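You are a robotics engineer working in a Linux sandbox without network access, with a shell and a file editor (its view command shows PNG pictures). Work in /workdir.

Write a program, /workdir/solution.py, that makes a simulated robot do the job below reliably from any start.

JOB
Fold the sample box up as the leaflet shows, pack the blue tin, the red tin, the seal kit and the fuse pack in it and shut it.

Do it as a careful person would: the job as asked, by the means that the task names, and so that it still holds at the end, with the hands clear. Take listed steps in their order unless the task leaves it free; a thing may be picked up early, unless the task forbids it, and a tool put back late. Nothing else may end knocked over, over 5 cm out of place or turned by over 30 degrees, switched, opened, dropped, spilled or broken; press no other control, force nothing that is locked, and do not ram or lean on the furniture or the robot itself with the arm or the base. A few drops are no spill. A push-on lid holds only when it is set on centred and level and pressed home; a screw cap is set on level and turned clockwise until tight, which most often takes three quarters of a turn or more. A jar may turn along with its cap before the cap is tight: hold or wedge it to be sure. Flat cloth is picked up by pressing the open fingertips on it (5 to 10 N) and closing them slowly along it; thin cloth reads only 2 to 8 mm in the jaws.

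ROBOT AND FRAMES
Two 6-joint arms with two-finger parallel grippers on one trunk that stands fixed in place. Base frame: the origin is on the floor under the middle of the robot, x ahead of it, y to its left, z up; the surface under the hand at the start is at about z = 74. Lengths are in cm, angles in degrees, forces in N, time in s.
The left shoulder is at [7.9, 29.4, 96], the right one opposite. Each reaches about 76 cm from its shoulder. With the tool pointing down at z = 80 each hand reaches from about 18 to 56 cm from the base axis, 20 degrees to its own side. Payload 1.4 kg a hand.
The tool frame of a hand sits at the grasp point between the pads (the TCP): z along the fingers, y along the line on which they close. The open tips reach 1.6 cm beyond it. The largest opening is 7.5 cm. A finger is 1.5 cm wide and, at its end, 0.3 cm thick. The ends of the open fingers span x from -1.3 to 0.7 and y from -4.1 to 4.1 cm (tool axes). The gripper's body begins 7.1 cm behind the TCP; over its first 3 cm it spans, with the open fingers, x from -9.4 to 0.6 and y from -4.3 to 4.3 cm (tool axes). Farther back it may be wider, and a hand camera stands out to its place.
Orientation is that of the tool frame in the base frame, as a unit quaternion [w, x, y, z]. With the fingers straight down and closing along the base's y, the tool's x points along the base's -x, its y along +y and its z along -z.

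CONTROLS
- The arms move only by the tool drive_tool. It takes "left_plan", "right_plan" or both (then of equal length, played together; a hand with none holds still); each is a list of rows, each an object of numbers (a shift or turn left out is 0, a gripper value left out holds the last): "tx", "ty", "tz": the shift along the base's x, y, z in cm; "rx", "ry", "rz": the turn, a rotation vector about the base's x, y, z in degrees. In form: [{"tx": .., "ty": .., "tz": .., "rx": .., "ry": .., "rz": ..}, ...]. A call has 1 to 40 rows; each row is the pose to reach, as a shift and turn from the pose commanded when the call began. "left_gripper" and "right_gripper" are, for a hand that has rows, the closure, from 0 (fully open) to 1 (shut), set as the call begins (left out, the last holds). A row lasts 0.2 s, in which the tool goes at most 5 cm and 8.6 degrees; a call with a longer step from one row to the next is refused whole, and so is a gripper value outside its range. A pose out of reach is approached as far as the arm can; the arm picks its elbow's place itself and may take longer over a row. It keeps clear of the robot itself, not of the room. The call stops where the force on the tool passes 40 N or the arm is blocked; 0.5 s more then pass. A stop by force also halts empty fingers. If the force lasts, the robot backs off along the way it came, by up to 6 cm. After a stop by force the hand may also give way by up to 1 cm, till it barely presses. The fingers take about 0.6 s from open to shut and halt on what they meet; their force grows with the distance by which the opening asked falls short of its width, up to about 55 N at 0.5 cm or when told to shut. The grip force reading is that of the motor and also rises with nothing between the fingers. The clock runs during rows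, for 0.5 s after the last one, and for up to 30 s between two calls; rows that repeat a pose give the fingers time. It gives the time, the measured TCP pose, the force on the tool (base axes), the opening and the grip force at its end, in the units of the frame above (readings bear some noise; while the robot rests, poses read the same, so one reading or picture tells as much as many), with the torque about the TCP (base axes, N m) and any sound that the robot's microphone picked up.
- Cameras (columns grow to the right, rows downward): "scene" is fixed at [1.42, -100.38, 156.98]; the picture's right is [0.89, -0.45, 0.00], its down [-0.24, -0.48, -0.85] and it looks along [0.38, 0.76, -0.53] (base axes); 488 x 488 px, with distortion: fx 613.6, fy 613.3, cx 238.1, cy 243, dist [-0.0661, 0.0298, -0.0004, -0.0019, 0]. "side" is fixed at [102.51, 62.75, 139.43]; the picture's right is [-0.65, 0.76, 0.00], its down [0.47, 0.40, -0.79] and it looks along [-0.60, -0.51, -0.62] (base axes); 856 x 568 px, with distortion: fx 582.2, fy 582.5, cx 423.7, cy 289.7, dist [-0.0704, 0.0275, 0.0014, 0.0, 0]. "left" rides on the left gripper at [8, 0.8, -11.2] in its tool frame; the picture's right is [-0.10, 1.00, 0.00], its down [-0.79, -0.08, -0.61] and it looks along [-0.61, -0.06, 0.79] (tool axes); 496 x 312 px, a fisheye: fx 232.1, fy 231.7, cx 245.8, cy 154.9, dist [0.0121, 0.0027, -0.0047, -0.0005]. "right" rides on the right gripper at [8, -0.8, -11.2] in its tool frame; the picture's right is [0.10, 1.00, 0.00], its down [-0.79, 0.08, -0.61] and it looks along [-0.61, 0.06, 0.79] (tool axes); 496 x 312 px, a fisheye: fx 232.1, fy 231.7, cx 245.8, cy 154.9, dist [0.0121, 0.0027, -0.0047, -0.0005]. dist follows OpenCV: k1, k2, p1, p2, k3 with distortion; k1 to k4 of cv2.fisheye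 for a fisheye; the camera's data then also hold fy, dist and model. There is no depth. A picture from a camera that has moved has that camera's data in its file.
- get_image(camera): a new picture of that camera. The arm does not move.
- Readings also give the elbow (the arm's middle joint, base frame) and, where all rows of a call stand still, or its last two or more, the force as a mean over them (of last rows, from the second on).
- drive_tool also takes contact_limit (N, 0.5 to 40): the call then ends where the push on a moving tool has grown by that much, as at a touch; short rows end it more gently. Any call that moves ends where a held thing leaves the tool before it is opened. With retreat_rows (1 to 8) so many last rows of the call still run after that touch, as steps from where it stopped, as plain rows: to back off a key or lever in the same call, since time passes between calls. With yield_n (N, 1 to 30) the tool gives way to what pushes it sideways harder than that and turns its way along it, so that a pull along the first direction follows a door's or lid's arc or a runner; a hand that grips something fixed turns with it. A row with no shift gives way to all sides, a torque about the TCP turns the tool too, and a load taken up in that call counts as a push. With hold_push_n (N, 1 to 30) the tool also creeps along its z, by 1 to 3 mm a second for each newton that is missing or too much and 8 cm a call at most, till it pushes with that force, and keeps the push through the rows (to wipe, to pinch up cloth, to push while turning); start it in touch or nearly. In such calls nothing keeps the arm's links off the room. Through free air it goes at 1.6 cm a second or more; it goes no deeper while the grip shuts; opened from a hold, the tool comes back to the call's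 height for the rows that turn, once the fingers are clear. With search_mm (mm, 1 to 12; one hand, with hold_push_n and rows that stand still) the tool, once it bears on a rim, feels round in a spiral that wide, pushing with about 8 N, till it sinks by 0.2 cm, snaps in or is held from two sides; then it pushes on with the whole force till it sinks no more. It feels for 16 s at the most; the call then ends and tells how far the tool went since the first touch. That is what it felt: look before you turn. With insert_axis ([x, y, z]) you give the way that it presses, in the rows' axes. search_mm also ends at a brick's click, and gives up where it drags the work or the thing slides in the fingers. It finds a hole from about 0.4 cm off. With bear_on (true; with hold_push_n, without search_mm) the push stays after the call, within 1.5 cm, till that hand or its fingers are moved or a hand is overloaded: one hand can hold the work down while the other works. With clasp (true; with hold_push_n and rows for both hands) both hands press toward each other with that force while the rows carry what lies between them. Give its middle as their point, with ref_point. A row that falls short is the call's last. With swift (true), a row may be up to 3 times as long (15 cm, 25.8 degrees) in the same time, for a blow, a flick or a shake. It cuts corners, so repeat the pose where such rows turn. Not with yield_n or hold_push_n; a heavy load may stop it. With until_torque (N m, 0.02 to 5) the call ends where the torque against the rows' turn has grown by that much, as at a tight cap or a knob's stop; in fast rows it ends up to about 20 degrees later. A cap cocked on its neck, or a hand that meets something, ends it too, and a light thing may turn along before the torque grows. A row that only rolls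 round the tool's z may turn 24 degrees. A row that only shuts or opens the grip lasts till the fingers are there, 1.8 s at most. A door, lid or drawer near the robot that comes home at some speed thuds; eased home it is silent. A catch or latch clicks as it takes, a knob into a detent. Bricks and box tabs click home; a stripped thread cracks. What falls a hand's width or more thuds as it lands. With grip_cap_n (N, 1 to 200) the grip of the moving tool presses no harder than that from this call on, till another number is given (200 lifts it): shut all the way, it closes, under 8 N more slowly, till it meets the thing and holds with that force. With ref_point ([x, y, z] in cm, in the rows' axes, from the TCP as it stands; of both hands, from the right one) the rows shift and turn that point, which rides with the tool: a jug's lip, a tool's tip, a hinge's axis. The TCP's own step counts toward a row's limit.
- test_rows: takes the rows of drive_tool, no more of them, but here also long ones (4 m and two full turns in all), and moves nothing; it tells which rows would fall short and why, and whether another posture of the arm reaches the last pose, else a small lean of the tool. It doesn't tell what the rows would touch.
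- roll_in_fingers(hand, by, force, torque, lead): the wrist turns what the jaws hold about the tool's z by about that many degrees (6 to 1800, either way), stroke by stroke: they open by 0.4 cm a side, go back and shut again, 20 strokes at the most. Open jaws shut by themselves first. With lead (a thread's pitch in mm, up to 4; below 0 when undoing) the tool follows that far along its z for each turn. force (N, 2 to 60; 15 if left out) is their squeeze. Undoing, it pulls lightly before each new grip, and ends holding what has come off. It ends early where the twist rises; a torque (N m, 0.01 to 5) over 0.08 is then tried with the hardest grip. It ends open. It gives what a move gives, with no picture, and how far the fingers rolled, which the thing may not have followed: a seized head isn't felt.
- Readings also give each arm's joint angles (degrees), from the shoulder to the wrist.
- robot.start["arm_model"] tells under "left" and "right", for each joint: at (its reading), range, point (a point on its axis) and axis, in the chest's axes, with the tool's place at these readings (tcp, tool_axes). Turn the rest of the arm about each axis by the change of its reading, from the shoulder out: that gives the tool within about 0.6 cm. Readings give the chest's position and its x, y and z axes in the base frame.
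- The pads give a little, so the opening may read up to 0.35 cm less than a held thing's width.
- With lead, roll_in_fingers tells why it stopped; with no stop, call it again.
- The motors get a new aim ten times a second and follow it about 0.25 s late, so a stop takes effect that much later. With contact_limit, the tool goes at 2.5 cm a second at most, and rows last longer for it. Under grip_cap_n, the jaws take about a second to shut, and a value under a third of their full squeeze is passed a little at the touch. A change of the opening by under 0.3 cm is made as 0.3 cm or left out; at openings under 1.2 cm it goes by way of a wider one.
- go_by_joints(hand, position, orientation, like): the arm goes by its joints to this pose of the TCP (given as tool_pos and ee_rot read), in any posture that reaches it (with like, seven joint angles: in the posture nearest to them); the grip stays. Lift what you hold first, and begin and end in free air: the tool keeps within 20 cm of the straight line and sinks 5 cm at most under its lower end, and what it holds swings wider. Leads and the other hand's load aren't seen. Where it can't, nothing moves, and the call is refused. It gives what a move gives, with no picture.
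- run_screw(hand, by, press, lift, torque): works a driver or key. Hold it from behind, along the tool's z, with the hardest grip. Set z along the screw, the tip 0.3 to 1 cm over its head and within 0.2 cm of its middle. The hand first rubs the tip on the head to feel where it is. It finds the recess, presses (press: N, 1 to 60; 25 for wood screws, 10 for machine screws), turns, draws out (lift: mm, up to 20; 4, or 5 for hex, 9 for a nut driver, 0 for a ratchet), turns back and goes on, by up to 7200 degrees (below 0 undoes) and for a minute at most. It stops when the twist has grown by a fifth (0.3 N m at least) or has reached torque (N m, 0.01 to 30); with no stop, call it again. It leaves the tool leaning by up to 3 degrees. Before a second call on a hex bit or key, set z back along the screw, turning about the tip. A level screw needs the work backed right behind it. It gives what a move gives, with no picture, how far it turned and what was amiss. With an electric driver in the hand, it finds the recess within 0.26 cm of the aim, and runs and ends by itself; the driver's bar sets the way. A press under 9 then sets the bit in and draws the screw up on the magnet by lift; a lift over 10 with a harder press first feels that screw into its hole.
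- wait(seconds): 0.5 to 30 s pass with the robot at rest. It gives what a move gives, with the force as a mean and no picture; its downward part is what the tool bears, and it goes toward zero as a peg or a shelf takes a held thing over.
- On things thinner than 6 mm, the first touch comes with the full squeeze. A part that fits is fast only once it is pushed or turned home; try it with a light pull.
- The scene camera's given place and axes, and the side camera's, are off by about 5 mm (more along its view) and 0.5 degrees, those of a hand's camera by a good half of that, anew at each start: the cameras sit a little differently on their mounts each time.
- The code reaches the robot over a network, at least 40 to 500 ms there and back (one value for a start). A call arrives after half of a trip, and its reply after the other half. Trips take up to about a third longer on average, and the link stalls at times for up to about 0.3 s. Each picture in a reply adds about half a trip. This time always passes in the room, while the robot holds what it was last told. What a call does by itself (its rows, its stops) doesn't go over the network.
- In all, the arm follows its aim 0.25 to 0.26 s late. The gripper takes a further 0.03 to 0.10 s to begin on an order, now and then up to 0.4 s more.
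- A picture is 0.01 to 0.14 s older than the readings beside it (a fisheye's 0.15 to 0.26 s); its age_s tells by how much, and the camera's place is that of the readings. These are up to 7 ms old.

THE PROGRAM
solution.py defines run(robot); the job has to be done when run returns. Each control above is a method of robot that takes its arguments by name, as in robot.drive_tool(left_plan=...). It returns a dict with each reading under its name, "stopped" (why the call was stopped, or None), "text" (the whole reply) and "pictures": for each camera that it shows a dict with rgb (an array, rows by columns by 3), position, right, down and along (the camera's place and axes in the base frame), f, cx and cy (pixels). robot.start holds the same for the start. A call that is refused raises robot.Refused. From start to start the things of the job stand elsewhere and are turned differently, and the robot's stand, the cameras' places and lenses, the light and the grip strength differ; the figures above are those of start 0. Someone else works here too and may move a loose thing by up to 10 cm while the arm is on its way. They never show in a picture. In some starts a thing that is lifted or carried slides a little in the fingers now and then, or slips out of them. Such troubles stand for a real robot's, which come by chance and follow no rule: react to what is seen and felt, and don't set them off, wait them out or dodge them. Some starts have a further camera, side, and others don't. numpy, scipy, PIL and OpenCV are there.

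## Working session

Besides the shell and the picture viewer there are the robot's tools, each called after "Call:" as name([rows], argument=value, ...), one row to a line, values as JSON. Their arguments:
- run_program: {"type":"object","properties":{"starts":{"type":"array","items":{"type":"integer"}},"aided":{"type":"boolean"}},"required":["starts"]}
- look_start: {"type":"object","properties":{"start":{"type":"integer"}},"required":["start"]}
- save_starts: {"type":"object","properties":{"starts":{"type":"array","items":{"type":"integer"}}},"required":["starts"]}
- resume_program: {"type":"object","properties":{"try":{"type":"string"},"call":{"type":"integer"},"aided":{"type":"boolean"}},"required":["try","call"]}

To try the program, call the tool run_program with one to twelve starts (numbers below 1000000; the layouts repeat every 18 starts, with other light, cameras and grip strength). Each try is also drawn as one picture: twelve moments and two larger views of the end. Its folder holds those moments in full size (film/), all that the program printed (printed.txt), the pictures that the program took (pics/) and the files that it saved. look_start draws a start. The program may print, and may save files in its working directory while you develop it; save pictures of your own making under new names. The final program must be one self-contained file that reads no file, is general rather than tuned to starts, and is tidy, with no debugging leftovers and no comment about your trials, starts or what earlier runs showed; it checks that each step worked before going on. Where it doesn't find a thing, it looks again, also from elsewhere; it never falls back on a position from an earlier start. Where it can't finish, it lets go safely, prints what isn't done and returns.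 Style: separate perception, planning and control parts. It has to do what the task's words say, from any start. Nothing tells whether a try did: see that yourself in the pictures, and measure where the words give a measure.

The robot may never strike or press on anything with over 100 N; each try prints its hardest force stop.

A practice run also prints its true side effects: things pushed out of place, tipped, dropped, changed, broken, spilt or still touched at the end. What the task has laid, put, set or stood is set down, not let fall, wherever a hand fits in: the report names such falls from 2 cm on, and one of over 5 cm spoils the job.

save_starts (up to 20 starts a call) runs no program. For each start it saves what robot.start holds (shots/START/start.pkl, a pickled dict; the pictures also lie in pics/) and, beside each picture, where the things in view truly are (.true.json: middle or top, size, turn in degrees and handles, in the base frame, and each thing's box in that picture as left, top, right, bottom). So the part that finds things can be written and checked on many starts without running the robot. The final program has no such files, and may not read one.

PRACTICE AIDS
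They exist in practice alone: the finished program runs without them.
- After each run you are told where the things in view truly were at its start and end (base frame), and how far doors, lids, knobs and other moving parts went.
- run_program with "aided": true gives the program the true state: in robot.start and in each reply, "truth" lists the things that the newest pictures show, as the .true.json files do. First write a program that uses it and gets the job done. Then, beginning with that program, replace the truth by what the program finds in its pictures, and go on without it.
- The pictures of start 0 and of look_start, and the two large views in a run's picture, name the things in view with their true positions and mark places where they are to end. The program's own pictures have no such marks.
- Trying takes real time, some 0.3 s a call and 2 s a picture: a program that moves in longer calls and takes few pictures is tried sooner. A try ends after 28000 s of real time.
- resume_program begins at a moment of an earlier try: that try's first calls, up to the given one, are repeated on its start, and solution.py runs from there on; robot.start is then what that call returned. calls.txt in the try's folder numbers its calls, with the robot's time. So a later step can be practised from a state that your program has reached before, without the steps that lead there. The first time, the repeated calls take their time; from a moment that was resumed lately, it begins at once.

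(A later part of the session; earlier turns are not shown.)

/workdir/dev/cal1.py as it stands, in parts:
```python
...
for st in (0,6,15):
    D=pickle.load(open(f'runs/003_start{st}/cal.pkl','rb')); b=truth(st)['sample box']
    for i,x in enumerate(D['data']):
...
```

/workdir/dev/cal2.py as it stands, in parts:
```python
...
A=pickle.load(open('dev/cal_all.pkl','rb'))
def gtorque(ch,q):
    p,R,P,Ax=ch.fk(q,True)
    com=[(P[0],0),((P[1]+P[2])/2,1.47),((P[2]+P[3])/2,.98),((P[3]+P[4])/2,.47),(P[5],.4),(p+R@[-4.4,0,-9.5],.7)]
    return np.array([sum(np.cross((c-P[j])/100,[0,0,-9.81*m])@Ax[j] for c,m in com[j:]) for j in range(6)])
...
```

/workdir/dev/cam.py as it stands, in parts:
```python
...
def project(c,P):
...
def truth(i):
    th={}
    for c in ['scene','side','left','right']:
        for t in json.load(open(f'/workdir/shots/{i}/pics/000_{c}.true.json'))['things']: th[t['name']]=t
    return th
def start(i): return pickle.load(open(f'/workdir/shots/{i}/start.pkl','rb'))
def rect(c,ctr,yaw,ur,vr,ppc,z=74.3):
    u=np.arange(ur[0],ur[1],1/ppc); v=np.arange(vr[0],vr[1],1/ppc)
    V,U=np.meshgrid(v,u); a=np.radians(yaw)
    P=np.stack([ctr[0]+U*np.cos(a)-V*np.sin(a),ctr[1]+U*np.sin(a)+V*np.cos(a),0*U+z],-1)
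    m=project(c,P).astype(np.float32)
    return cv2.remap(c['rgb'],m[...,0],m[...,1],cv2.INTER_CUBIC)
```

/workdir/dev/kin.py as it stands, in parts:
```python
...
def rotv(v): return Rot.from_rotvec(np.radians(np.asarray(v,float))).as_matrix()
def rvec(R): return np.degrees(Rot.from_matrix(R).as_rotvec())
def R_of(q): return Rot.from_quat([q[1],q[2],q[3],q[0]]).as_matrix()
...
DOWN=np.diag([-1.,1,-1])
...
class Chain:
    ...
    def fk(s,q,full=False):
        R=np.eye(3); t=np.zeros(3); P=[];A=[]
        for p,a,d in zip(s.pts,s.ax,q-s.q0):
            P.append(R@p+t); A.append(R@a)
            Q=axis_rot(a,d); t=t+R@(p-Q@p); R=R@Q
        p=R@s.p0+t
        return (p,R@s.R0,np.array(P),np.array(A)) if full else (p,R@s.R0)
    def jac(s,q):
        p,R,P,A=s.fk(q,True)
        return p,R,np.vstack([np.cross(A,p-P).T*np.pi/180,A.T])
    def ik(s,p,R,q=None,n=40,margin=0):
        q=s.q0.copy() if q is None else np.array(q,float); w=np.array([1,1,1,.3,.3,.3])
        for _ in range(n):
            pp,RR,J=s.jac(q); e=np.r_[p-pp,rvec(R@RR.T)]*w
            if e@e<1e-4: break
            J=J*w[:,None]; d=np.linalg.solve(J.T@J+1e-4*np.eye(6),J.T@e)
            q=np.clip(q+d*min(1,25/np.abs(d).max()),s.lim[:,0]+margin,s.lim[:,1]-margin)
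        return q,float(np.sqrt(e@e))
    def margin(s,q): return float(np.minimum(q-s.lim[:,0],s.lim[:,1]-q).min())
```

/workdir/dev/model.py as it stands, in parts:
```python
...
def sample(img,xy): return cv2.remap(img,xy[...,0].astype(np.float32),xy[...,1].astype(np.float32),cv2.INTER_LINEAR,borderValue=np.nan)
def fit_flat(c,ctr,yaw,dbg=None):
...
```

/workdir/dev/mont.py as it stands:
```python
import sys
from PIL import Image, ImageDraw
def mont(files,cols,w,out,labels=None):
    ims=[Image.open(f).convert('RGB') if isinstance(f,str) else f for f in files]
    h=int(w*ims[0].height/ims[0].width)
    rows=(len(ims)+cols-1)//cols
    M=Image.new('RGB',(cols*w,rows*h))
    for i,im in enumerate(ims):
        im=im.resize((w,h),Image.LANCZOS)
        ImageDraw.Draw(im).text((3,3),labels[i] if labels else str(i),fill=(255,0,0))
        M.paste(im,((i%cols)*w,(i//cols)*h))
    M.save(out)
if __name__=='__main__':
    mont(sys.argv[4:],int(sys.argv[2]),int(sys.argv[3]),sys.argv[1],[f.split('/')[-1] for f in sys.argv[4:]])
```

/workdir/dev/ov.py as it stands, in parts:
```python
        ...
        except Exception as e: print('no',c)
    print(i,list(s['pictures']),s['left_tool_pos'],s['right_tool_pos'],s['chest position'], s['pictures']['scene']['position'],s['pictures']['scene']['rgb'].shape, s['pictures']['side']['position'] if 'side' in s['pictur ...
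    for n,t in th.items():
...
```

```bash
cd /workdir; cat > dev/cal3.py <<'E'
import sys; sys.path.insert(0,'/workdir/dev')
exec(open('dev/cal2.py').read().split('for st in A')[0])
S=[]
for st in A:
  for h in ('right','left'):
    if st==0 and h=='left': continue
    D=[x for x in A[st]['data'] if x['h']==h]; ch=Chain(A[st]['start'],h); prev=None
    for x in D:
        L=x['last']; x['p']=np.array(L[h+'_tool_pos']); x['R']=R_of(L[h+'_ee_rot']); x['q']=np.array(L[h+'_joint angles'])[ch.idx]; x['g']=gtorque(ch,x['q'])
        x['J']=ch.jac(x['q'])[2]; x['L']=np.linalg.cholesky(x['H']).T
        x['lag']=np.linalg.solve(x['J'],np.r_[x['cmd'][0]-x['p'],rvec(x['cmd'][1]@x['R'].T)])
        x['dir']=np.tanh((x['q']-prev)/2) if prev is not None else np.tanh(x['lag']*10); prev=x['q']; x['fk']=ch.fk(x['q'])
        x['tau']=x['J'][:3].T@np.array(L[h+'_ft_force'])*180/np.pi/100+x['J'][3:].T@np.array(L[h+'_ft_torque'])
    S.append((st,h,ch,D))
def pred(z,y,x,ch,use):
    dq=z[:6]+y[:6]*x['g']
    if 'dir' in use: dq=dq+y[6:12]*x['dir']
    if 'bg' in use: dq=dq+y[12:18]*np.tanh(x['g']/.05)
    if 'gain' in use: dq=dq+z[15:21]*np.sin(np.radians(x['q']))+z[21:27]*np.cos(np.radians(x['q']))
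    d=x['J']@dq; Q=rotv(d[3:])
    c=np.array(x['pic']['position']); pc=x['p']+d[:3]+Q@(c-x['p'])+x['R']@z[6:9]
    return np.r_[pc-c+[z[12],z[13],0]+np.cross([0,0,np.radians(z[14])],pc-[42,0,0]),np.array([0,0,z[14]])+x['R']@z[9:12]+d[3:]]
for use in ([],['dir'],['dir','bg'],['dir','gain'],['gain']):
    pri=np.r_[[3]*6,[.25]*3,[.3]*3,.04,.04,.3,[1]*12]; n=27
    f=lambda v:np.concatenate([np.r_[np.concatenate([x['L']@(pred(v[18+n*i:18+n*i+n],v,x,ch,use)-x['d']) for x in D]),v[18+n*i:18+n*i+n]/pri] for i,(_,_,ch,D) in enumerate(S)]+[v[:18]/1.])
    r=least_squares(f,np.zeros(18+n*len(S)),max_nfev=6); v=r.x
    print(use,round(r.cost),'comp',v[:6],'dir',v[6:12],'bg',v[12:18])
    for i,(st,h,ch,D) in enumerate(S):
        z=v[18+n*i:18+n*i+n]; e=np.array([pred(z,v,x,ch,use)-x['d'] for x in D])
        if use==['dir','gain'] or use==['dir']: print('   ',st,h,e.std(0),z[:6],z[6:12], z[15:27] if 'gain' in use else '')
E
time python3 dev/cal3.py
```

```text
[] 2614 comp [ 0.    0.08 -0.03  0.89  0.34  0.02] dir [-0. -0. -0.  0.  0.  0.] bg [-0.  0.  0. -0.  0.  0.]
['dir'] 2088 comp [ 0.    0.08 -0.02  0.82  0.43  0.01] dir [-0.1  -0.03  0.01 -0.02  0.02 -0.05] bg [-0.  0. -0. -0. -0. -0.]
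    0 right [0.21 0.09 0.14 0.12 0.37 0.14] [-0.69 -0.06 -0.69  2.26  0.86 -1.81] [-0.4   0.51  0.22  0.11  0.26  0.23] 
    6 right [0.18 0.1  0.14 0.18 0.33 0.13] [-0.11 -0.79  0.35  1.99  1.99  0.53] [ 0.23  0.32 -0.19  0.38 -0.14 -0.17] 
    6 left [0.1  0.12 0.13 0.22 0.1  0.13] [ 0.43 -0.87  0.43 -0.68  1.59 -0.37] [ 0.21 -0.04 -0.36 -0.28 -0.16 -0.07] 
    15 right [0.12 0.15 0.17 0.2  0.28 0.13] [ 0.29 -0.62 -0.37 -0.22  1.42 -1.26] [-0.05  0.5   0.18  0.04 -0.2  -0.05] 
    15 left [0.11 0.17 0.08 0.21 0.16 0.2 ] [-0.35 -1.13  0.62 -2.33 -1.88 -0.84] [ 0.72 -0.03 -0.47 -0.11 -0.22 -0.01] 
['dir', 'bg'] 2001 comp [ 0.    0.07 -0.07  0.72  0.21  0.01] dir [-0.09 -0.03 -0.   -0.01  0.03 -0.05] bg [ 0.   -0.25  0.12  0.1   0.06  0.24]
['dir', 'gain'] 1300 comp [ 0.    0.3  -0.55  1.75  2.29  0.01] dir [-0.12 -0.04  0.01  0.02 -0.01 -0.05] bg [ 0.  0.  0.  0. -0. -0.]
    0 right [0.19 0.11 0.15 0.15 0.37 0.15] [-0.21  2.03 -1.21  0.25  0.75 -1.72] [-0.31  0.53  0.08  0.17  0.16  0.2 ] [-0.66 -3.35  2.07  1.91  0.05  0.05 -0.15 -1.76  0.06  1.2  -1.39 -0.32]
    6 right [0.17 0.12 0.14 0.23 0.33 0.13] [-0.12 -3.96  1.67  1.08  1.83  0.17] [ 0.42  0.36 -0.11  0.35 -0.35  0.07] [-0.32 -0.73 -1.1   1.94  0.19  0.1   0.32  3.39 -0.06  0.87 -1.13  0.06]
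    6 left [0.07 0.12 0.1  0.19 0.09 0.12] [ 2.04 -0.64  2.76 -0.06  1.03 -0.24] [ 0.15 -0.06 -0.36 -0.28 -0.15 -0.04] [-0.78 -3.12  0.59 -0.73  0.71  0.05 -1.46 -0.93  0.39 -0.7  -1.36  0.03]
    15 right [0.14 0.13 0.17 0.14 0.31 0.14] [ 1.29 -4.83  3.96 -2.62  1.27 -1.03] [-0.08  0.48  0.06 -0.   -0.16 -0.07] [-0.58  0.25 -1.06  1.96  0.25  0.03 -0.79  2.09 -0.38  0.38 -1.39 -0.2 ]
    15 left [0.09 0.15 0.08 0.21 0.16 0.16] [-0.15 -1.61  5.68 -4.86 -1.95 -0.98] [ 0.59 -0.09 -0.44 -0.31 -0.09  0.05] [ 0.36 -3.4  -0.24  1.34  0.03 -0.1  -0.56 -1.49  0.76  0.37 -1.16  0.1 ]
['gain'] 1646 comp [ 0.    0.31 -0.46  1.54  1.72  0.01] dir [-0. -0. -0.  0. -0. -0.] bg [ 0. -0.  0. -0. -0. -0.]
real	0m24.235s
user	0m26.974s
sys	0m0.159s
```

```bash
cd /workdir; cat >> dev/cam.py <<'E'
def rays(c,px):
    px=np.asarray(px,float); a=(px[...,0]-c['cx'])/c['f']; b=(px[...,1]-c['cy'])/c['fy']; k=c['dist']
    if c['model']=='fisheye':
        r=np.hypot(a,b)+1e-12; th=r.copy()
        for _ in range(8):
            t2=th*th; th=r/(1+t2*(k[0]+t2*(k[1]+t2*(k[2]+t2*k[3]))))
        x,y,z=a/r*np.sin(th),b/r*np.sin(th),np.cos(th)
    else:
        x,y=a.copy(),b.copy()
        for _ in range(8):
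            r2=x*x+y*y; g=1+r2*(k[0]+r2*(k[1]+r2*k[4])); x,y=(a-2*k[2]*x*y-k[3]*(r2+2*x*x))/g,(b-k[2]*(r2+2*y*y)-2*k[3]*x*y)/g
        z=np.ones_like(x)
    d=x[...,None]*np.asarray(c['right'])+y[...,None]*np.asarray(c['down'])+z[...,None]*np.asarray(c['along'])
    return d/np.linalg.norm(d,axis=-1,keepdims=True)
E
cat > dev/tips.py <<'E'
import sys; sys.path.insert(0,'/workdir/dev')
from model import *
from cam import *
np.set_printoptions(precision=2,suppress=True,linewidth=200)
# back-project finger images on tool plane x=0.6 and average after aligning
out=[]
for h in ('left','right'):
  for sg in (-1,1):
    ims=[]
    for i in range(18):
        s=start(i); c=s['pictures'][h]; p=np.array(s[h+'_tool_pos']); R=R_of(s[h+'_ee_rot'])
        Y,Z=np.meshgrid(sg*np.arange(1.5,7,.02),np.arange(3.5,-4,-.02)); P=np.stack([0*Y+.5,Y,Z],-1)@R.T+p
        m=project(c,P).astype(np.float32); im=cv2.remap(c['rgb'],m[...,0],m[...,1],cv2.INTER_CUBIC).max(2).astype(np.float32)
        ims.append(cv2.GaussianBlur(np.clip((im-50)/60,0,1),(0,0),2))
    ref=ims[0]; Ws=[]
    for im in ims:
        r=cv2.matchTemplate(im,ref[60:-100,50:-50],cv2.TM_SQDIFF); y,x=np.unravel_index(r.argmin(),r.shape); Ws.append([x-50,y-60])
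    Ws=np.array(Ws,float); print(h,sg,Ws.std(0)*.02); Ws-=Ws.mean(0)
    av=np.median([cv2.warpAffine(im,np.float32([[1,0,w[0]],[0,1,w[1]]]),im.shape[::-1],flags=cv2.INTER_LINEAR|cv2.WARP_INVERSE_MAP,borderMode=cv2.BORDER_REPLICATE) for im,w in zip(ims,Ws)],0)
    top=np.where((av<.5).any(1))[0][0]; print(' top z',3.5-top*.02)
    for dz in (5,10,20,40,70,100,150):
        k=np.where(av[top+dz]<.5)[0]; print('   ',round(3.5-(top+dz)*.02,2),round(1.5+k[0]*.02,2),round(1.5+k[-1]*.02,2),end=';')
    print(); out.append(av)
cv2.imwrite('view/a.png',np.hstack(out)*255)
E
python3 dev/tips.py
```

```text
left -1 [0.24 0.36]
 top z 1.52
    1.42 3.82 4.04;    1.32 3.76 4.06;    1.12 3.68 4.1;    0.72 3.54 4.18;    0.12 3.34 4.28;    -0.48 3.18 4.38;    -1.48 2.96 4.66;
left 1 [0.19 0.39]
 top z 1.5
    1.4 3.84 4.04;    1.3 3.8 4.06;    1.1 3.76 4.1;    0.7 3.68 4.18;    0.1 3.52 4.3;    -0.5 3.44 4.4;    -1.5 3.3 4.68;
right -1 [0.24 0.3 ]
 top z 1.68
    1.58 3.96 4.16;    1.48 3.9 4.18;    1.28 3.86 4.22;    0.88 3.78 4.3;    0.28 3.64 4.4;    -0.32 3.52 4.5;    -1.32 3.38 4.74;
right 1 [0.3  0.36]
 top z 1.6199999999999999
    1.52 3.72 3.94;    1.42 3.68 3.98;    1.22 3.6 4.02;    0.82 3.46 4.1;    0.22 3.26 4.2;    -0.38 3.1 4.32;    -1.38 2.92 4.58;[ WARN:0@1.789] global loadsave.cpp:1063 imwrite_ Unsupported depth image for selected encoder is fallbacked to CV_8U.
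```

```bash
cd /workdir; cat > dev/ctl.py <<'E'
import numpy as np, pickle, os, cv2
from kin import *
from model import *
from cam import *
from scipy.optimize import least_squares
np.set_printoptions(precision=2,suppress=True,linewidth=200)
LOG=open('log.txt','a')
def log(*a): print(*a,file=LOG,flush=True)
COMP=np.array([0,.08,0,.85,.4,0])
def gtorque(ch,q):
    p,R,P,Ax=ch.fk(q,True)
    com=[(P[0],0),((P[1]+P[2])/2,1.47),((P[2]+P[3])/2,.98),((P[3]+P[4])/2,.47),(P[5],.4),(p+R@[-4.4,0,-9.5],.7)]
    return np.array([sum(np.cross((c-P[j])/100,[0,0,-9.81*m])@Ax[j] for c,m in com[j:]) for j in range(6)])
FING=[((.5,4.1,1.12),(0,1,.2)),((.5,4.185,.72),(0,1,.2)),((.5,4.295,.12),(0,1,.2)),((.5,4.4,-.48),(0,1,.2)),((.5,4.53,-1.),(0,1,.25)),
      ((.5,3.94,1.58),(0,0,1)),((.05,3.8,1.43),(0,-1,.25)),((-.67,3.8,1.19),(0,-1,.2)),((-1.17,3.8,.69),(0,-1,.15))]
def fit_mount(c,p,R):
    P=np.array([np.array(a)*[1,s,1] for s in(1,-1) for a,n in FING])@R.T+p; N=np.array([np.array(n)*[1,s,1] for s in(1,-1) for a,n in FING])@R.T
    val=cv2.GaussianBlur(np.clip(c['rgb'].max(2),50,130).astype(np.float32),(0,0),.6)
    m=project(c,P); n=project(c,P+.05*N)-m; n/=np.linalg.norm(n,axis=1)[:,None]
    J=np.stack([(project(c,P-R[:,k]*.01)-m)/.01 for k in range(3)],-1)
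    G=np.mgrid[-.9:.91:.06,-.9:.91:.06,-.9:.91:.06].reshape(3,-1).T; xy=m+np.einsum('pik,gk->gpi',J,G)
    sc=np.nan_to_num(sample(val,xy+1.2*n)-sample(val,xy-1.2*n)); wt=np.ones(len(P)); wt[[5,14]]=3
    d=G[(sc@wt).argmax()]
    for _ in range(3):
        m=project(c,P-R@d); s=np.arange(-3,3.1,.25); V=sample(val,m[:,None]+n[:,None]*s[None,:,None]); g=np.clip(np.diff(V,axis=1),0,None)**2
        off=(g*(s[1:]-.125)).sum(1)/(g.sum(1)+1e-6); A=np.einsum('pi,pik->pk',n,J); d=d+np.linalg.lstsq(A*wt[:,None],off*wt,rcond=None)[0]
    return d,off.std()
class Rig:
    def __init__(s,robot):
        s.r=robot; s.last=robot.start; s.n=0; s.truth={}
        s.ch={h:Chain(robot.start,h) for h in ('left','right')}
        s.cmd={h:s.read(h) for h in s.ch}; s.off={h:np.zeros(6) for h in s.ch}; s.mount={h:np.zeros(6) for h in s.ch}
        s.note(robot.start); s.n=0; s.dxy=np.zeros(3)
    def save(s,name):
        d={k:v for k,v in s.__dict__.items() if k not in('r','last')}; pickle.dump(d,open(name+'.pkl','wb')); print('ckpt',name,s.n)
    @classmethod
    def load(c,robot,path):
        s=c.__new__(c); s.__dict__.update(pickle.load(open(path,'rb'))); s.r=robot; s.last=robot.start; return s
    def note(s,r):
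        s.n+=1
        if 'left_tool_pos' in r: s.last=r
        for t in r.get('truth',[]): s.truth[t['name']]=t
        return r
    def read(s,h): return np.array(s.last[h+'_tool_pos'],float),R_of(s.last[h+'_ee_rot'])
    def q(s,h): return np.array(s.last[h+'_joint angles'])[s.ch[h].idx]
    def force(s,h): return np.array(s.last[h+'_ft_force'])
    def gap(s,h): return s.last[h+'_finger_gap']
    def err(s,h,q): return s.ch[h].jac(q)[2]@(s.off[h]+COMP*gtorque(s.ch[h],q))
    def pose(s,h):
        p,R=s.read(h); d=s.err(h,s.q(h)); return p+d[:3],rotv(d[3:])@R
    def aim(s,h):
        p,R=s.cmd[h]; d=s.err(h,s.ch[h].ik(p,R,s.q(h))[0]); return p+d[:3],rotv(d[3:])@R
    def rows(s,h,way,step=4.,turn=7.5):
        p,R=s.cmd[h]; out=[]; q=s.q(h); ch=s.ch[h]
        for p1,R1 in way:
            pt,Rt=np.array(p1,float),R1; p1=pt
            for _ in range(2):
                q,e=ch.ik(p1,R1,q); d=s.err(h,q); p1,R1=pt-d[:3],rotv(-d[3:])@Rt
            if e>.1 or ch.margin(q)<2: log('REACH',h,pt,round(e,2),q)
            w=rvec(R1@R.T); n=max(1,int(np.ceil(max(np.linalg.norm(p1-p)/step,np.linalg.norm(w)/turn))))
            out+=[(p+(p1-p)*i/n,rotv(w*i/n)@R) for i in range(1,n+1)]; p,R=p1,R1
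        return out
    def play(s,plans,grips={},**kw):
        n=max(len(v) for v in plans.values()); plans={h:v+[v[-1]]*(n-len(v)) for h,v in plans.items()}
        for i in range(0,n,40):
            a=dict(kw)
            for h,v in plans.items():
                p,R=s.cmd[h]
                a[h+'_plan']=[dict(zip(('tx','ty','tz','rx','ry','rz'),map(float,np.r_[p1-p,rvec(R1@R.T)]))) for p1,R1 in v[i:i+40]]
                if h in grips: a[h+'_gripper']=float(grips[h])
            r=s.note(s.r.drive_tool(**a))
            extra=[l for l in r['text'].split('\n') if not l.startswith(('t:','left_','right_','chest','left joints','right joints'))]
            if extra: log('  TEXT',r['t'],extra)
            short=any('short' in l for l in extra)
            for h,v in plans.items(): s.cmd[h]=s.read(h) if r['stopped'] or (short and np.linalg.norm(s.read(h)[0]-v[i:i+40][-1][0])>1) else v[i:i+40][-1]
            if r['stopped']: break
        return r
    def move(s,h,way,grip=None,step=4.,turn=7.5,**kw):
        return s.play({h:s.rows(h,way,step,turn)},{} if grip is None else {h:grip},**kw)
    def grip(s,h,gap,n=3,**kw): return s.play({h:[s.cmd[h]]*n},{h:1-gap/7.5},**kw)
    def pic(s,c):
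        r=s.note(s.r.get_image(camera=c)); return r['pictures'][c]
    def calibrate(s):
        b=s.truth['sample box']; c=np.array(b['centre']); yaw=b['yaw']
        for h,o,sg in (('right','left',-1),('left','right',1)):
            p,R=s.cmd[o]
            s.move(o,[(np.array([p[0],p[1],100.]),R),(np.array([30.,-sg*42,100.]),DOWN)])
            D=[]
            for dx,dy,z,rz,rx,ry in ((-2,6*sg+6,92,-20*sg,0,12),(3,14*sg+6,88,-60*sg,-15*sg,5),(2,3*sg+6,87,10*sg,-20*sg,0),(4,sg*2+6,91,-30*sg,0,-15)):
                R=rotv([rx,ry,0])@rotv([0,0,rz])@DOWN; p=np.array([c[0]+dx,c[1]+dy,z]); p[0]=min(p[0],46)
                s.move(h,[(p,R),(p,R)]); pic=s.pic(h); d,H,rms,good,_,_=fit_flat(pic,c,yaw); p,R=s.read(h); mt,e=fit_mount(pic,p,R)
                q=s.q(h); D.append(dict(d=d,H=H,p=p,R=R,J=s.ch[h].jac(q)[2],g=gtorque(s.ch[h],q),c=np.array(pic['position']),mt=mt))
                log('cal',h,d,good.sum(),round(rms,2),mt,round(e,2))
            mt=np.median([x['mt'] for x in D],0)
            def f(z):
                out=[]
                for x in D:
                    d=x['J']@(z[:6]+COMP*x['g']); pc=x['p']+d[:3]+rotv(d[3:])@(x['c']-x['p']+x['R']@z[6:9])
                    e=np.r_[pc-x['c'],d[3:]+x['R']@z[9:12]]-x['d']
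                    C=np.linalg.inv(x['H'])*.5+np.diag([.07]*3+[.12]*3)**2; out.append(np.linalg.solve(np.linalg.cholesky(C),e))
                return np.r_[np.concatenate(out),z[:6]/[.6,1,1,2,2,1.5],(z[6:9]-mt)/.07,z[9:12]/.3]
            r=least_squares(f,np.zeros(12)); s.off[h]=r.x[:6]; s.mount[h]=r.x[6:]; log('calib',h,r.x,round(r.cost,1))
    # box frame
    def setbox(s):
        b=s.truth['sample box']; s.o=np.array([b['centre'][0],b['centre'][1],74.]); s.B=rotv([0,0,b['yaw']])
    def W(s,p): return s.o+s.B@np.asarray(p,float)
    def T(s,tip,R,at=(.3,0,1.55)):
        R=s.B@R; return s.W(tip)-R@np.asarray(at,float),R
    def tip(s,h,at=(.3,0,1.55)):
        p,R=s.pose(h); return s.B.T@(p+R@np.asarray(at,float)-s.o)
    def state(s,tag='',cams=('side',)):
        seen=set()
        for c in cams:
            s.pic(c); seen|={t['name'] for t in s.last.get('truth',[])}
        b=s.truth['sample box']
        log(tag,'n',s.n,'t',s.last.get('t'),b['centre'],b['yaw'],b['tilt'],{k[11:].replace('left ','-').replace('right ','+'):round(t['now']) for k,t in sorted(s.truth.items()) if 'now' in t and k in seen and abs(t['now'])>.5})
def ori(yaw=0,lean_u=0,lean_v=0):
    """fingers down, turned by yaw, tips leaning toward +u / +v"""
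    return rotv([lean_v,-lean_u,0])@rotv([0,0,yaw])@DOWN
E
cat > solution.py <<'E'
import sys; sys.path.insert(0,'/workdir/dev')
from ctl import *
def touch(g,h,uv,R,at=(.3,0,1.55),z0=1.2,z1=-1.2):
    for z in np.arange(z0,z1,-.3):
        g.move(h,[g.T([*uv,z],R,at)]); log('  touch',h,round(z,2),g.tip(h,at),g.force(h))
def run(robot):
    g=Rig(robot); g.calibrate(); g.setbox(); g.save('cal')
    RL=ori(-30,0,-15)
    g.move('left',[g.T([2,11,12],RL),g.T([2,11,3],RL)],grip=1)
    touch(g,'left',(2,11),RL,z1=-1.3)
    R=ori(75,0,0); at=(.3,3.8,1.55)
    R=ori(90,5,0)
    g.move('right',[g.T([-15.6,-2,14],R,at),g.T([-15.6,-2,3],R,at)],grip=0)
    touch(g,'right',(-15.6,-2),R,at,z1=-.5)
    g.state('down',('side','right'))
    for u in (-15,-14.6,-14.2,-13.8):
        g.move('right',[g.T([u,-2,0],R,at)]); log(u,g.tip('right',at),g.force('right'))
    g.state('pushed')
    for a in (5,10,20,30,45,60):
        r=4.15; t=np.radians(a)
        g.move('right',[g.T([-9.65-r*np.cos(t),-2,4.9*np.sin(t)*.9],R,at)],step=.4); log(a,g.tip('right',at),g.force('right')); g.state()
E
```

```text
(no output)
```

Call:
run_program(starts=[15], aided=true)

```text
start 15: the program crashed; ended at 47 s after 44 calls; force stops 0; side effects: none; picture: runs/004_start15/film.png
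truly, at the start (base frame, cm): sample box middle [42.4, 0.7, 74.1], turned -5.0 degrees; blue tin middle [68.7, -15.9, 74.9], turned 107.0 degrees; sample box inside top [42.4, 0.8, 74.3], turned -5.0 degrees; red tin middle [44.1, -25.5, 74.9], turned -96.0 degrees; seal kit middle [46.2, 52.8, 74.9], turned -21.0 degrees; fuse pack middle [30.4, 45.5, 74.9], turned -162.0 degrees; sample box left front ear middle [29.4, -10.1, 74.1], turned to -0.0 degrees (shut 90.0, open 0.0); sample box front wall middle [41.4, -10.9, 74.1], turned to -0.0 degrees (shut 90.0, open 0.0); sample box wall top middle [41.2, -13.7, 74.1], turned to -0.0 degrees (shut 90.0, open 0.0); sample box left side middle [30.3, 1.7, 74.1], turned to 0.0 degrees (shut 90.0, open 0.0); sample box inner wall middle [41.0, -16.4, 74.1], turned to 0.0 degrees (shut 90.0, open 0.0); sample box left back ear middle [31.3, 13.2, 74.1], turned to 0.0 degrees (shut 90.0, open 0.0); sample box left lid wing middle [33.2, 24.5, 74.1], turned to 0.0 degrees (shut 90.0, open 0.0); sample box right front ear middle [53.5, -12.0, 74.1], turned to -0.0 degrees (shut 90.0, open 0.0); sample box right side middle [54.5, -0.3, 74.1], turned to 0.0 degrees (shut 90.0, open 0.0); sample box back wall middle [43.3, 12.3, 74.1], turned to -0.0 degrees (shut 90.0, open 0.0)
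truly, at the end (base frame, cm): sample box middle [42.4, 0.7, 74.1], turned -5.0 degrees; blue tin middle [68.7, -15.9, 74.9], turned 107.0 degrees; sample box inside top [42.4, 0.8, 74.3], turned -5.0 degrees; red tin middle [44.1, -25.5, 74.9], turned -96.0 degrees; seal kit middle [46.2, 52.8, 74.9], turned -21.0 degrees; fuse pack middle [30.4, 45.5, 74.9], turned -162.0 degrees; sample box back wall middle [43.3, 12.3, 74.1], turned to -0.0 degrees (shut 90.0, open 0.0); sample box right back ear middle [55.4, 11.2, 74.1], turned to 0.0 degrees (shut 90.0, open 0.0); sample box lid middle [44.2, 23.3, 74.1], turned to 0.0 degrees (shut 90.0, open 0.0); sample box right side middle [54.5, -0.3, 74.1], turned to 0.0 degrees (shut 90.0, open 0.0); sample box left back ear middle [31.3, 13.2, 74.1], turned to 0.0 degrees (shut 90.0, open 0.0); sample box right lid wing middle [55.3, 22.7, 74.1], turned to 0.0 degrees (shut 90.0, open 0.0); sample box front wall middle [41.4, -10.9, 74.1], turned to -0.0 degrees (shut 90.0, open 0.0); sample box left side middle [30.3, 1.7, 74.1], turned to 0.0 degrees (shut 90.0, open 0.0); sample box left lid wing middle [33.2, 24.5, 74.1], turned to 0.0 degrees (shut 90.0, open 0.0); sample box wall top middle [41.2, -13.7, 74.1], turned to -0.0 degrees (shut 90.0, open 0.0)
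truly, parts that move: sample box left front ear turns from 90 (shut) to 0 (open) degrees: -0 at the start, -0 to -0 on the way, -0 at the end; sample box front wall turns from 90 (shut) to 0 (open) degrees: -0 at the start, -0 to -0 on the way, -0 at the end; sample box wall top turns from 90 (shut) to 0 (open) degrees: -0 at the start, -0 to -0 on the way, -0 at the end; sample box left side turns from 90 (shut) to 0 (open) degrees: 0 at the start, 0 to 0 on the way, 0 at the end; sample box inner wall turns from 90 (shut) to 0 (open) degrees: 0 at the start, 0 to 0 on the way, 0 at the end; sample box left back ear turns from 90 (shut) to 0 (open) degrees: 0 at the start, 0 to 0 on the way, 0 at the end; sample box left lid wing turns from 90 (shut) to 0 (open) degrees: 0 at the start, 0 to 0 on the way, 0 at the end; sample box right front ear turns from 90 (shut) to 0 (open) degrees: -0 at the start, -0 to -0 on the way, -0 at the end
ckpt cal 18
Traceback (most recent call last):
  File "solution.py", line 21, in run
    g.move('right',[g.T([-9.65-r*np.cos(t),-2,4.9*np.sin(t)*.9],R,at)],step=.4); log(a,g.tip('right',at),g.force('right')); g.state()
    ~~~~~~^^^^^^^^^^^^^^^^^^^^^^^^^^^^^^^^^^^^^^^^^^^^^^^^^^^^^^^^^^^^^^^^^^^^^
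  File "/workdir/dev/ctl.py", line 79, in move
    return s.play({h:s.rows(h,way,step,turn)},{} if grip is None else {h:grip},**kw)
           ~~~~~~^^^^^^^^^^^^^^^^^^^^^^^^^^^^^^^^^^^^^^^^^^^^^^^^^^^^^^^^^^^^^^^^^^^
  File "/workdir/dev/ctl.py", line 71, in play
    r=s.note(s.r.drive_tool(**a))
             ~~~~~~~~~~~~~~^^^^^
Refused: row 1 steps farther than a row can; nothing moved
```

```bash
cd /workdir; d=$(ls -dt runs/* | head -1); cat $d/log.txt; ls $d/pics | grep png | tr '\n' ' '
```

```text
REACH right [40.4  0.7 92. ] 7.9 [37.47 57.43 34.7  79.14 82.62 17.26]
REACH right [40.4  0.7 92. ] 7.9 [37.47 57.43 34.7  79.14 82.62 17.26]
  TEXT 3.5 ['right hand out of reach, approached as far as the arm can: row 3 (row 3: joint 4 at its end (1 is at the shoulder); short by 2.6 cm and 4.0 degrees)']
cal right [-0.14  0.67 -0.39 -1.04 -1.88  0.94] 166 0.11 [-0.01  0.35  0.03] 0.23
cal right [-0.29  0.67  0.1  -1.34 -1.71  1.2 ] 142 0.11 [-0.24  0.37 -0.04] 0.19
cal right [-0.12  0.66 -0.53 -1.55 -2.17  0.43] 109 0.1 [-0.15  0.34  0.08] 0.28
REACH right [46.   4.7 91. ] 2.04 [ 43.12  73.63   2.    88.   100.24  12.06]
REACH right [46.   4.7 91. ] 2.04 [ 43.12  73.63   2.    88.   100.24  12.06]
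  TEXT 11.8 ["right hand out of reach, approached as far as the arm can: row 3 (row 3: the arm can't take that pose from this posture; short by 0.5 cm and 5.0 degrees)"]
cal right [-0.12  0.74 -0.44 -1.5  -2.19  0.49] 127 0.12 [-0.19  0.33  0.02] 0.25
calib right [ 0.8  -1.22  0.64 -1.09  2.23 -0.13 -0.17  0.39  0.06 -0.25 -0.31 -0.16] 15.3
REACH right [ 45.16   4.47 100.  ] 4.01 [35.1  53.2  27.   78.52 78.85 33.49]
  TEXT 13.3 ["right hand out of reach, approached as far as the arm can: row 1 (row 1: the arm can't take that pose from this posture; short by 3.2 cm and 1.0 degrees)"]
REACH left [40.4 12.7 92. ] 1.75 [24.21 49.07 49.73 88.   85.1   3.72]
REACH left [40.4 12.7 92. ] 1.75 [24.21 49.07 49.73 88.   85.1   3.72]
  TEXT 15.9 ['left hand out of reach, approached as far as the arm can: row 9 (row 9: the arm would meet the other arm; short by 3.4 cm and 2.0 degrees)']
cal left [-0.85  0.66 -0.19 -2.73 -2.41 -0.25] 170 0.14 [ 0.51  0.04 -0.53] 0.23
cal left [-0.54  0.67 -0.11 -2.14 -2.57 -0.33] 146 0.13 [ 0.53  0.03 -0.49] 0.27
cal left [-0.84  0.73  0.18 -2.06 -2.2  -0.55] 117 0.1 [ 0.47  0.04 -0.5 ] 0.66
  TEXT 23.7 ['left hand out of reach, approached as far as the arm can: row 2 (row 2: the arm would meet the other arm; short by 0.3 cm and 3.0 degrees)']
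cal left [-0.83  0.77  0.09 -2.07 -2.05 -0.57] 132 0.1 [ 0.54  0.01 -0.55] 0.27
calib left [-0.45 -2.98  3.48 -3.6  -1.55 -0.94  0.51  0.04 -0.47 -0.02 -0.34  0.03] 22.8
  TEXT 25.1 ['left hand out of reach, approached as far as the arm can: row 1 (row 1: the arm would meet the other arm; short by 0.1 cm and 3.0 degrees)']
  TEXT 26.4 ['left hand out of reach, approached as far as the arm can: row 3 (row 3: the arm would meet the other arm; short by 2.5 cm and 7.0 degrees)']
  touch left 1.2 [ 2.67 10.03  9.19] [0.7 3.6 0.8]
  TEXT 27.4 ['left hand out of reach, approached as far as the arm can: row 1 (row 1: the arm would meet the other arm; short by 2.8 cm and 7.0 degrees)']
  touch left 0.9 [ 2.67 10.03  9.18] [1.6 3.4 2.2]
  TEXT 28.4 ['left hand out of reach, approached as far as the arm can: row 1 (row 1: the arm would meet the other arm; short by 2.9 cm and 7.0 degrees)']
  touch left 0.6 [ 2.66 10.04  9.18] [0.5 3.6 1.6]
  TEXT 29.4 ['left hand out of reach, approached as far as the arm can: row 1 (row 1: the arm would meet the other arm; short by 3.0 cm and 7.0 degrees)']
  touch left 0.3 [ 2.65 10.04  9.17] [0.9 3.9 1.9]
  TEXT 30.3 ['left hand out of reach, approached as far as the arm can: row 1 (row 1: the arm would meet the other arm; short by 3.0 cm and 7.0 degrees)']
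  touch left -0.0 [ 2.65 10.04  9.16] [1.4 4.1 1.3]
  TEXT 31.2 ['left hand out of reach, approached as far as the arm can: row 1 (row 1: the arm would meet the other arm; short by 3.1 cm and 7.0 degrees)']
  touch left -0.3 [ 2.64 10.04  9.15] [1.3 2.9 1.5]
  TEXT 32.2 ['left hand out of reach, approached as far as the arm can: row 1 (row 1: the arm would meet the other arm; short by 3.2 cm and 7.0 degrees)']
  touch left -0.6 [ 2.64 10.04  9.15] [1.3 3.6 1.6]
  TEXT 33.1 ['left hand out of reach, approached as far as the arm can: row 1 (row 1: the arm would meet the other arm; short by 3.4 cm and 7.0 degrees)']
  touch left -0.9 [ 2.63 10.04  9.14] [1.5 3.5 2.1]
  TEXT 34.1 ['left hand out of reach, approached as far as the arm can: row 1 (row 1: the arm would meet the other arm; short by 3.4 cm and 7.0 degrees)']
  touch left -1.2 [ 2.63 10.04  9.13] [1.5 4.  2.6]
  TEXT 35.2 ['right hand out of reach, approached as far as the arm can: row 1 (row 1: the arm would meet the other arm; short by 0.7 cm and 4.0 degrees)']
  TEXT 36.1 ['right hand out of reach, approached as far as the arm can: row 1 (row 1: the arm would meet the other arm; short by 1.3 cm and 5.0 degrees)']
  touch right 1.2 [ 1.23  6.3  13.91] [-2.7 -5.5 -0.3]
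  TEXT 37.0 ['right hand out of reach, approached as far as the arm can: row 1 (row 1: the arm would meet the other arm; short by 1.6 cm and 7.0 degrees)']
  touch right 0.9 [ 1.21  6.25 13.9 ] [ 1.2 -3.4  0.2]
  TEXT 38.0 ['right hand out of reach, approached as far as the arm can: row 1 (row 1: the arm would meet the other arm; short by 1.8 cm and 7.0 degrees)']
  touch right 0.6 [ 1.21  6.24 13.9 ] [ 3.1 -1.2  1.3]
  TEXT 39.0 ['right hand out of reach, approached as far as the arm can: row 1 (row 1: the arm would meet the other arm; short by 1.8 cm and 7.0 degrees)']
  touch right 0.3 [ 1.2   6.24 13.89] [ 4.7 -2.3  0.5]
  TEXT 39.9 ['right hand out of reach, approached as far as the arm can: row 1 (row 1: the arm would meet the other arm; short by 1.8 cm and 7.0 degrees)']
  touch right -0.0 [ 1.2   6.24 13.89] [ 4.1 -1.4  0.8]
  TEXT 40.9 ['right hand out of reach, approached as far as the arm can: row 1 (row 1: the arm would meet the other arm; short by 1.8 cm and 7.0 degrees)']
  touch right -0.3 [ 1.19  6.23 13.87] [ 3.4 -1.6  1.1]
down n 37 t 40.9 [42.4, 0.7, 74.1] -5.0 0 {}
  TEXT 42.5 ['right hand out of reach, approached as far as the arm can: row 1 (row 1: the arm would meet the other arm; short by 1.8 cm and 7.0 degrees)']
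-15 [ 1.18  6.21 13.85] [ 3.1 -1.3  0.5]
  TEXT 43.5 ['right hand out of reach, approached as far as the arm can: row 1 (row 1: the arm would meet the other arm; short by 1.8 cm and 7.0 degrees)']
-14.6 [ 1.17  6.21 13.86] [ 2.9 -1.4  0.5]
  TEXT 44.5 ['right hand out of reach, approached as far as the arm can: row 1 (row 1: the arm would meet the other arm; short by 1.7 cm and 7.0 degrees)']
-14.2 [ 1.16  6.21 13.85] [ 3.1 -1.8  0.3]
  TEXT 45.5 ['right hand out of reach, approached as far as the arm can: row 1 (row 1: the arm would meet the other arm; short by 1.7 cm and 7.0 degrees)']
-13.8 [ 1.16  6.2  13.85] [ 3.2 -1.4  0.7]
pushed n 42 t 45.5 [42.4, 0.7, 74.1] -5.0 0 {}
  TEXT 46.8 ['right hand out of reach, approached as far as the arm can: row 1 (row 1: the arm would meet the other arm; short by 0.4 cm and 2.0 degrees)']
000_left.png 000_right.png 000_scene.png 000_side.png 003_right.png 006_right.png 008_right.png 011_right.png 014_left.png 017_left.png 019_left.png 021_left.png 043_side.png 044_right.png 049_side.png 
```

```bash
cd /workdir; cat > dev/top.py <<'E'
import sys; sys.path.insert(0,'/workdir/dev')
from cam import *
from mont import mont
ims=[]
for i in range(18):
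    s=start(i); best=None
    for c in ('scene','side'):
        im=rect(s['pictures'][c],(0,0),0,(5,95),(-70,70),3.6,74.); f=im.astype(int); sc=((f[...,2]-f[...,0]>15)|(f[...,0]-f[...,2]>50))[:200].sum()
        if best is None or sc>best[0]: best=(sc,im)
    im=np.ascontiguousarray(best[1])
    for x in range(10,91,10): cv2.line(im,(0,int((x-5)*3.6)),(504,int((x-5)*3.6)),(255,255,0) if x!=30 else (255,0,0),1) if x in(20,30) else cv2.line(im,(0,int((x-5)*3.6)),(8,int((x-5)*3.6)),(255,255,0),1)
    for y in(-30,30): cv2.circle(im,(int((y+70)*3.6),4),int(53*3.6),(0,255,0),1)
    ims.append(Image.fromarray(im))
mont(ims,3,504,'view/a.png')
E
python3 dev/top.py
```

```text
(no output)
```

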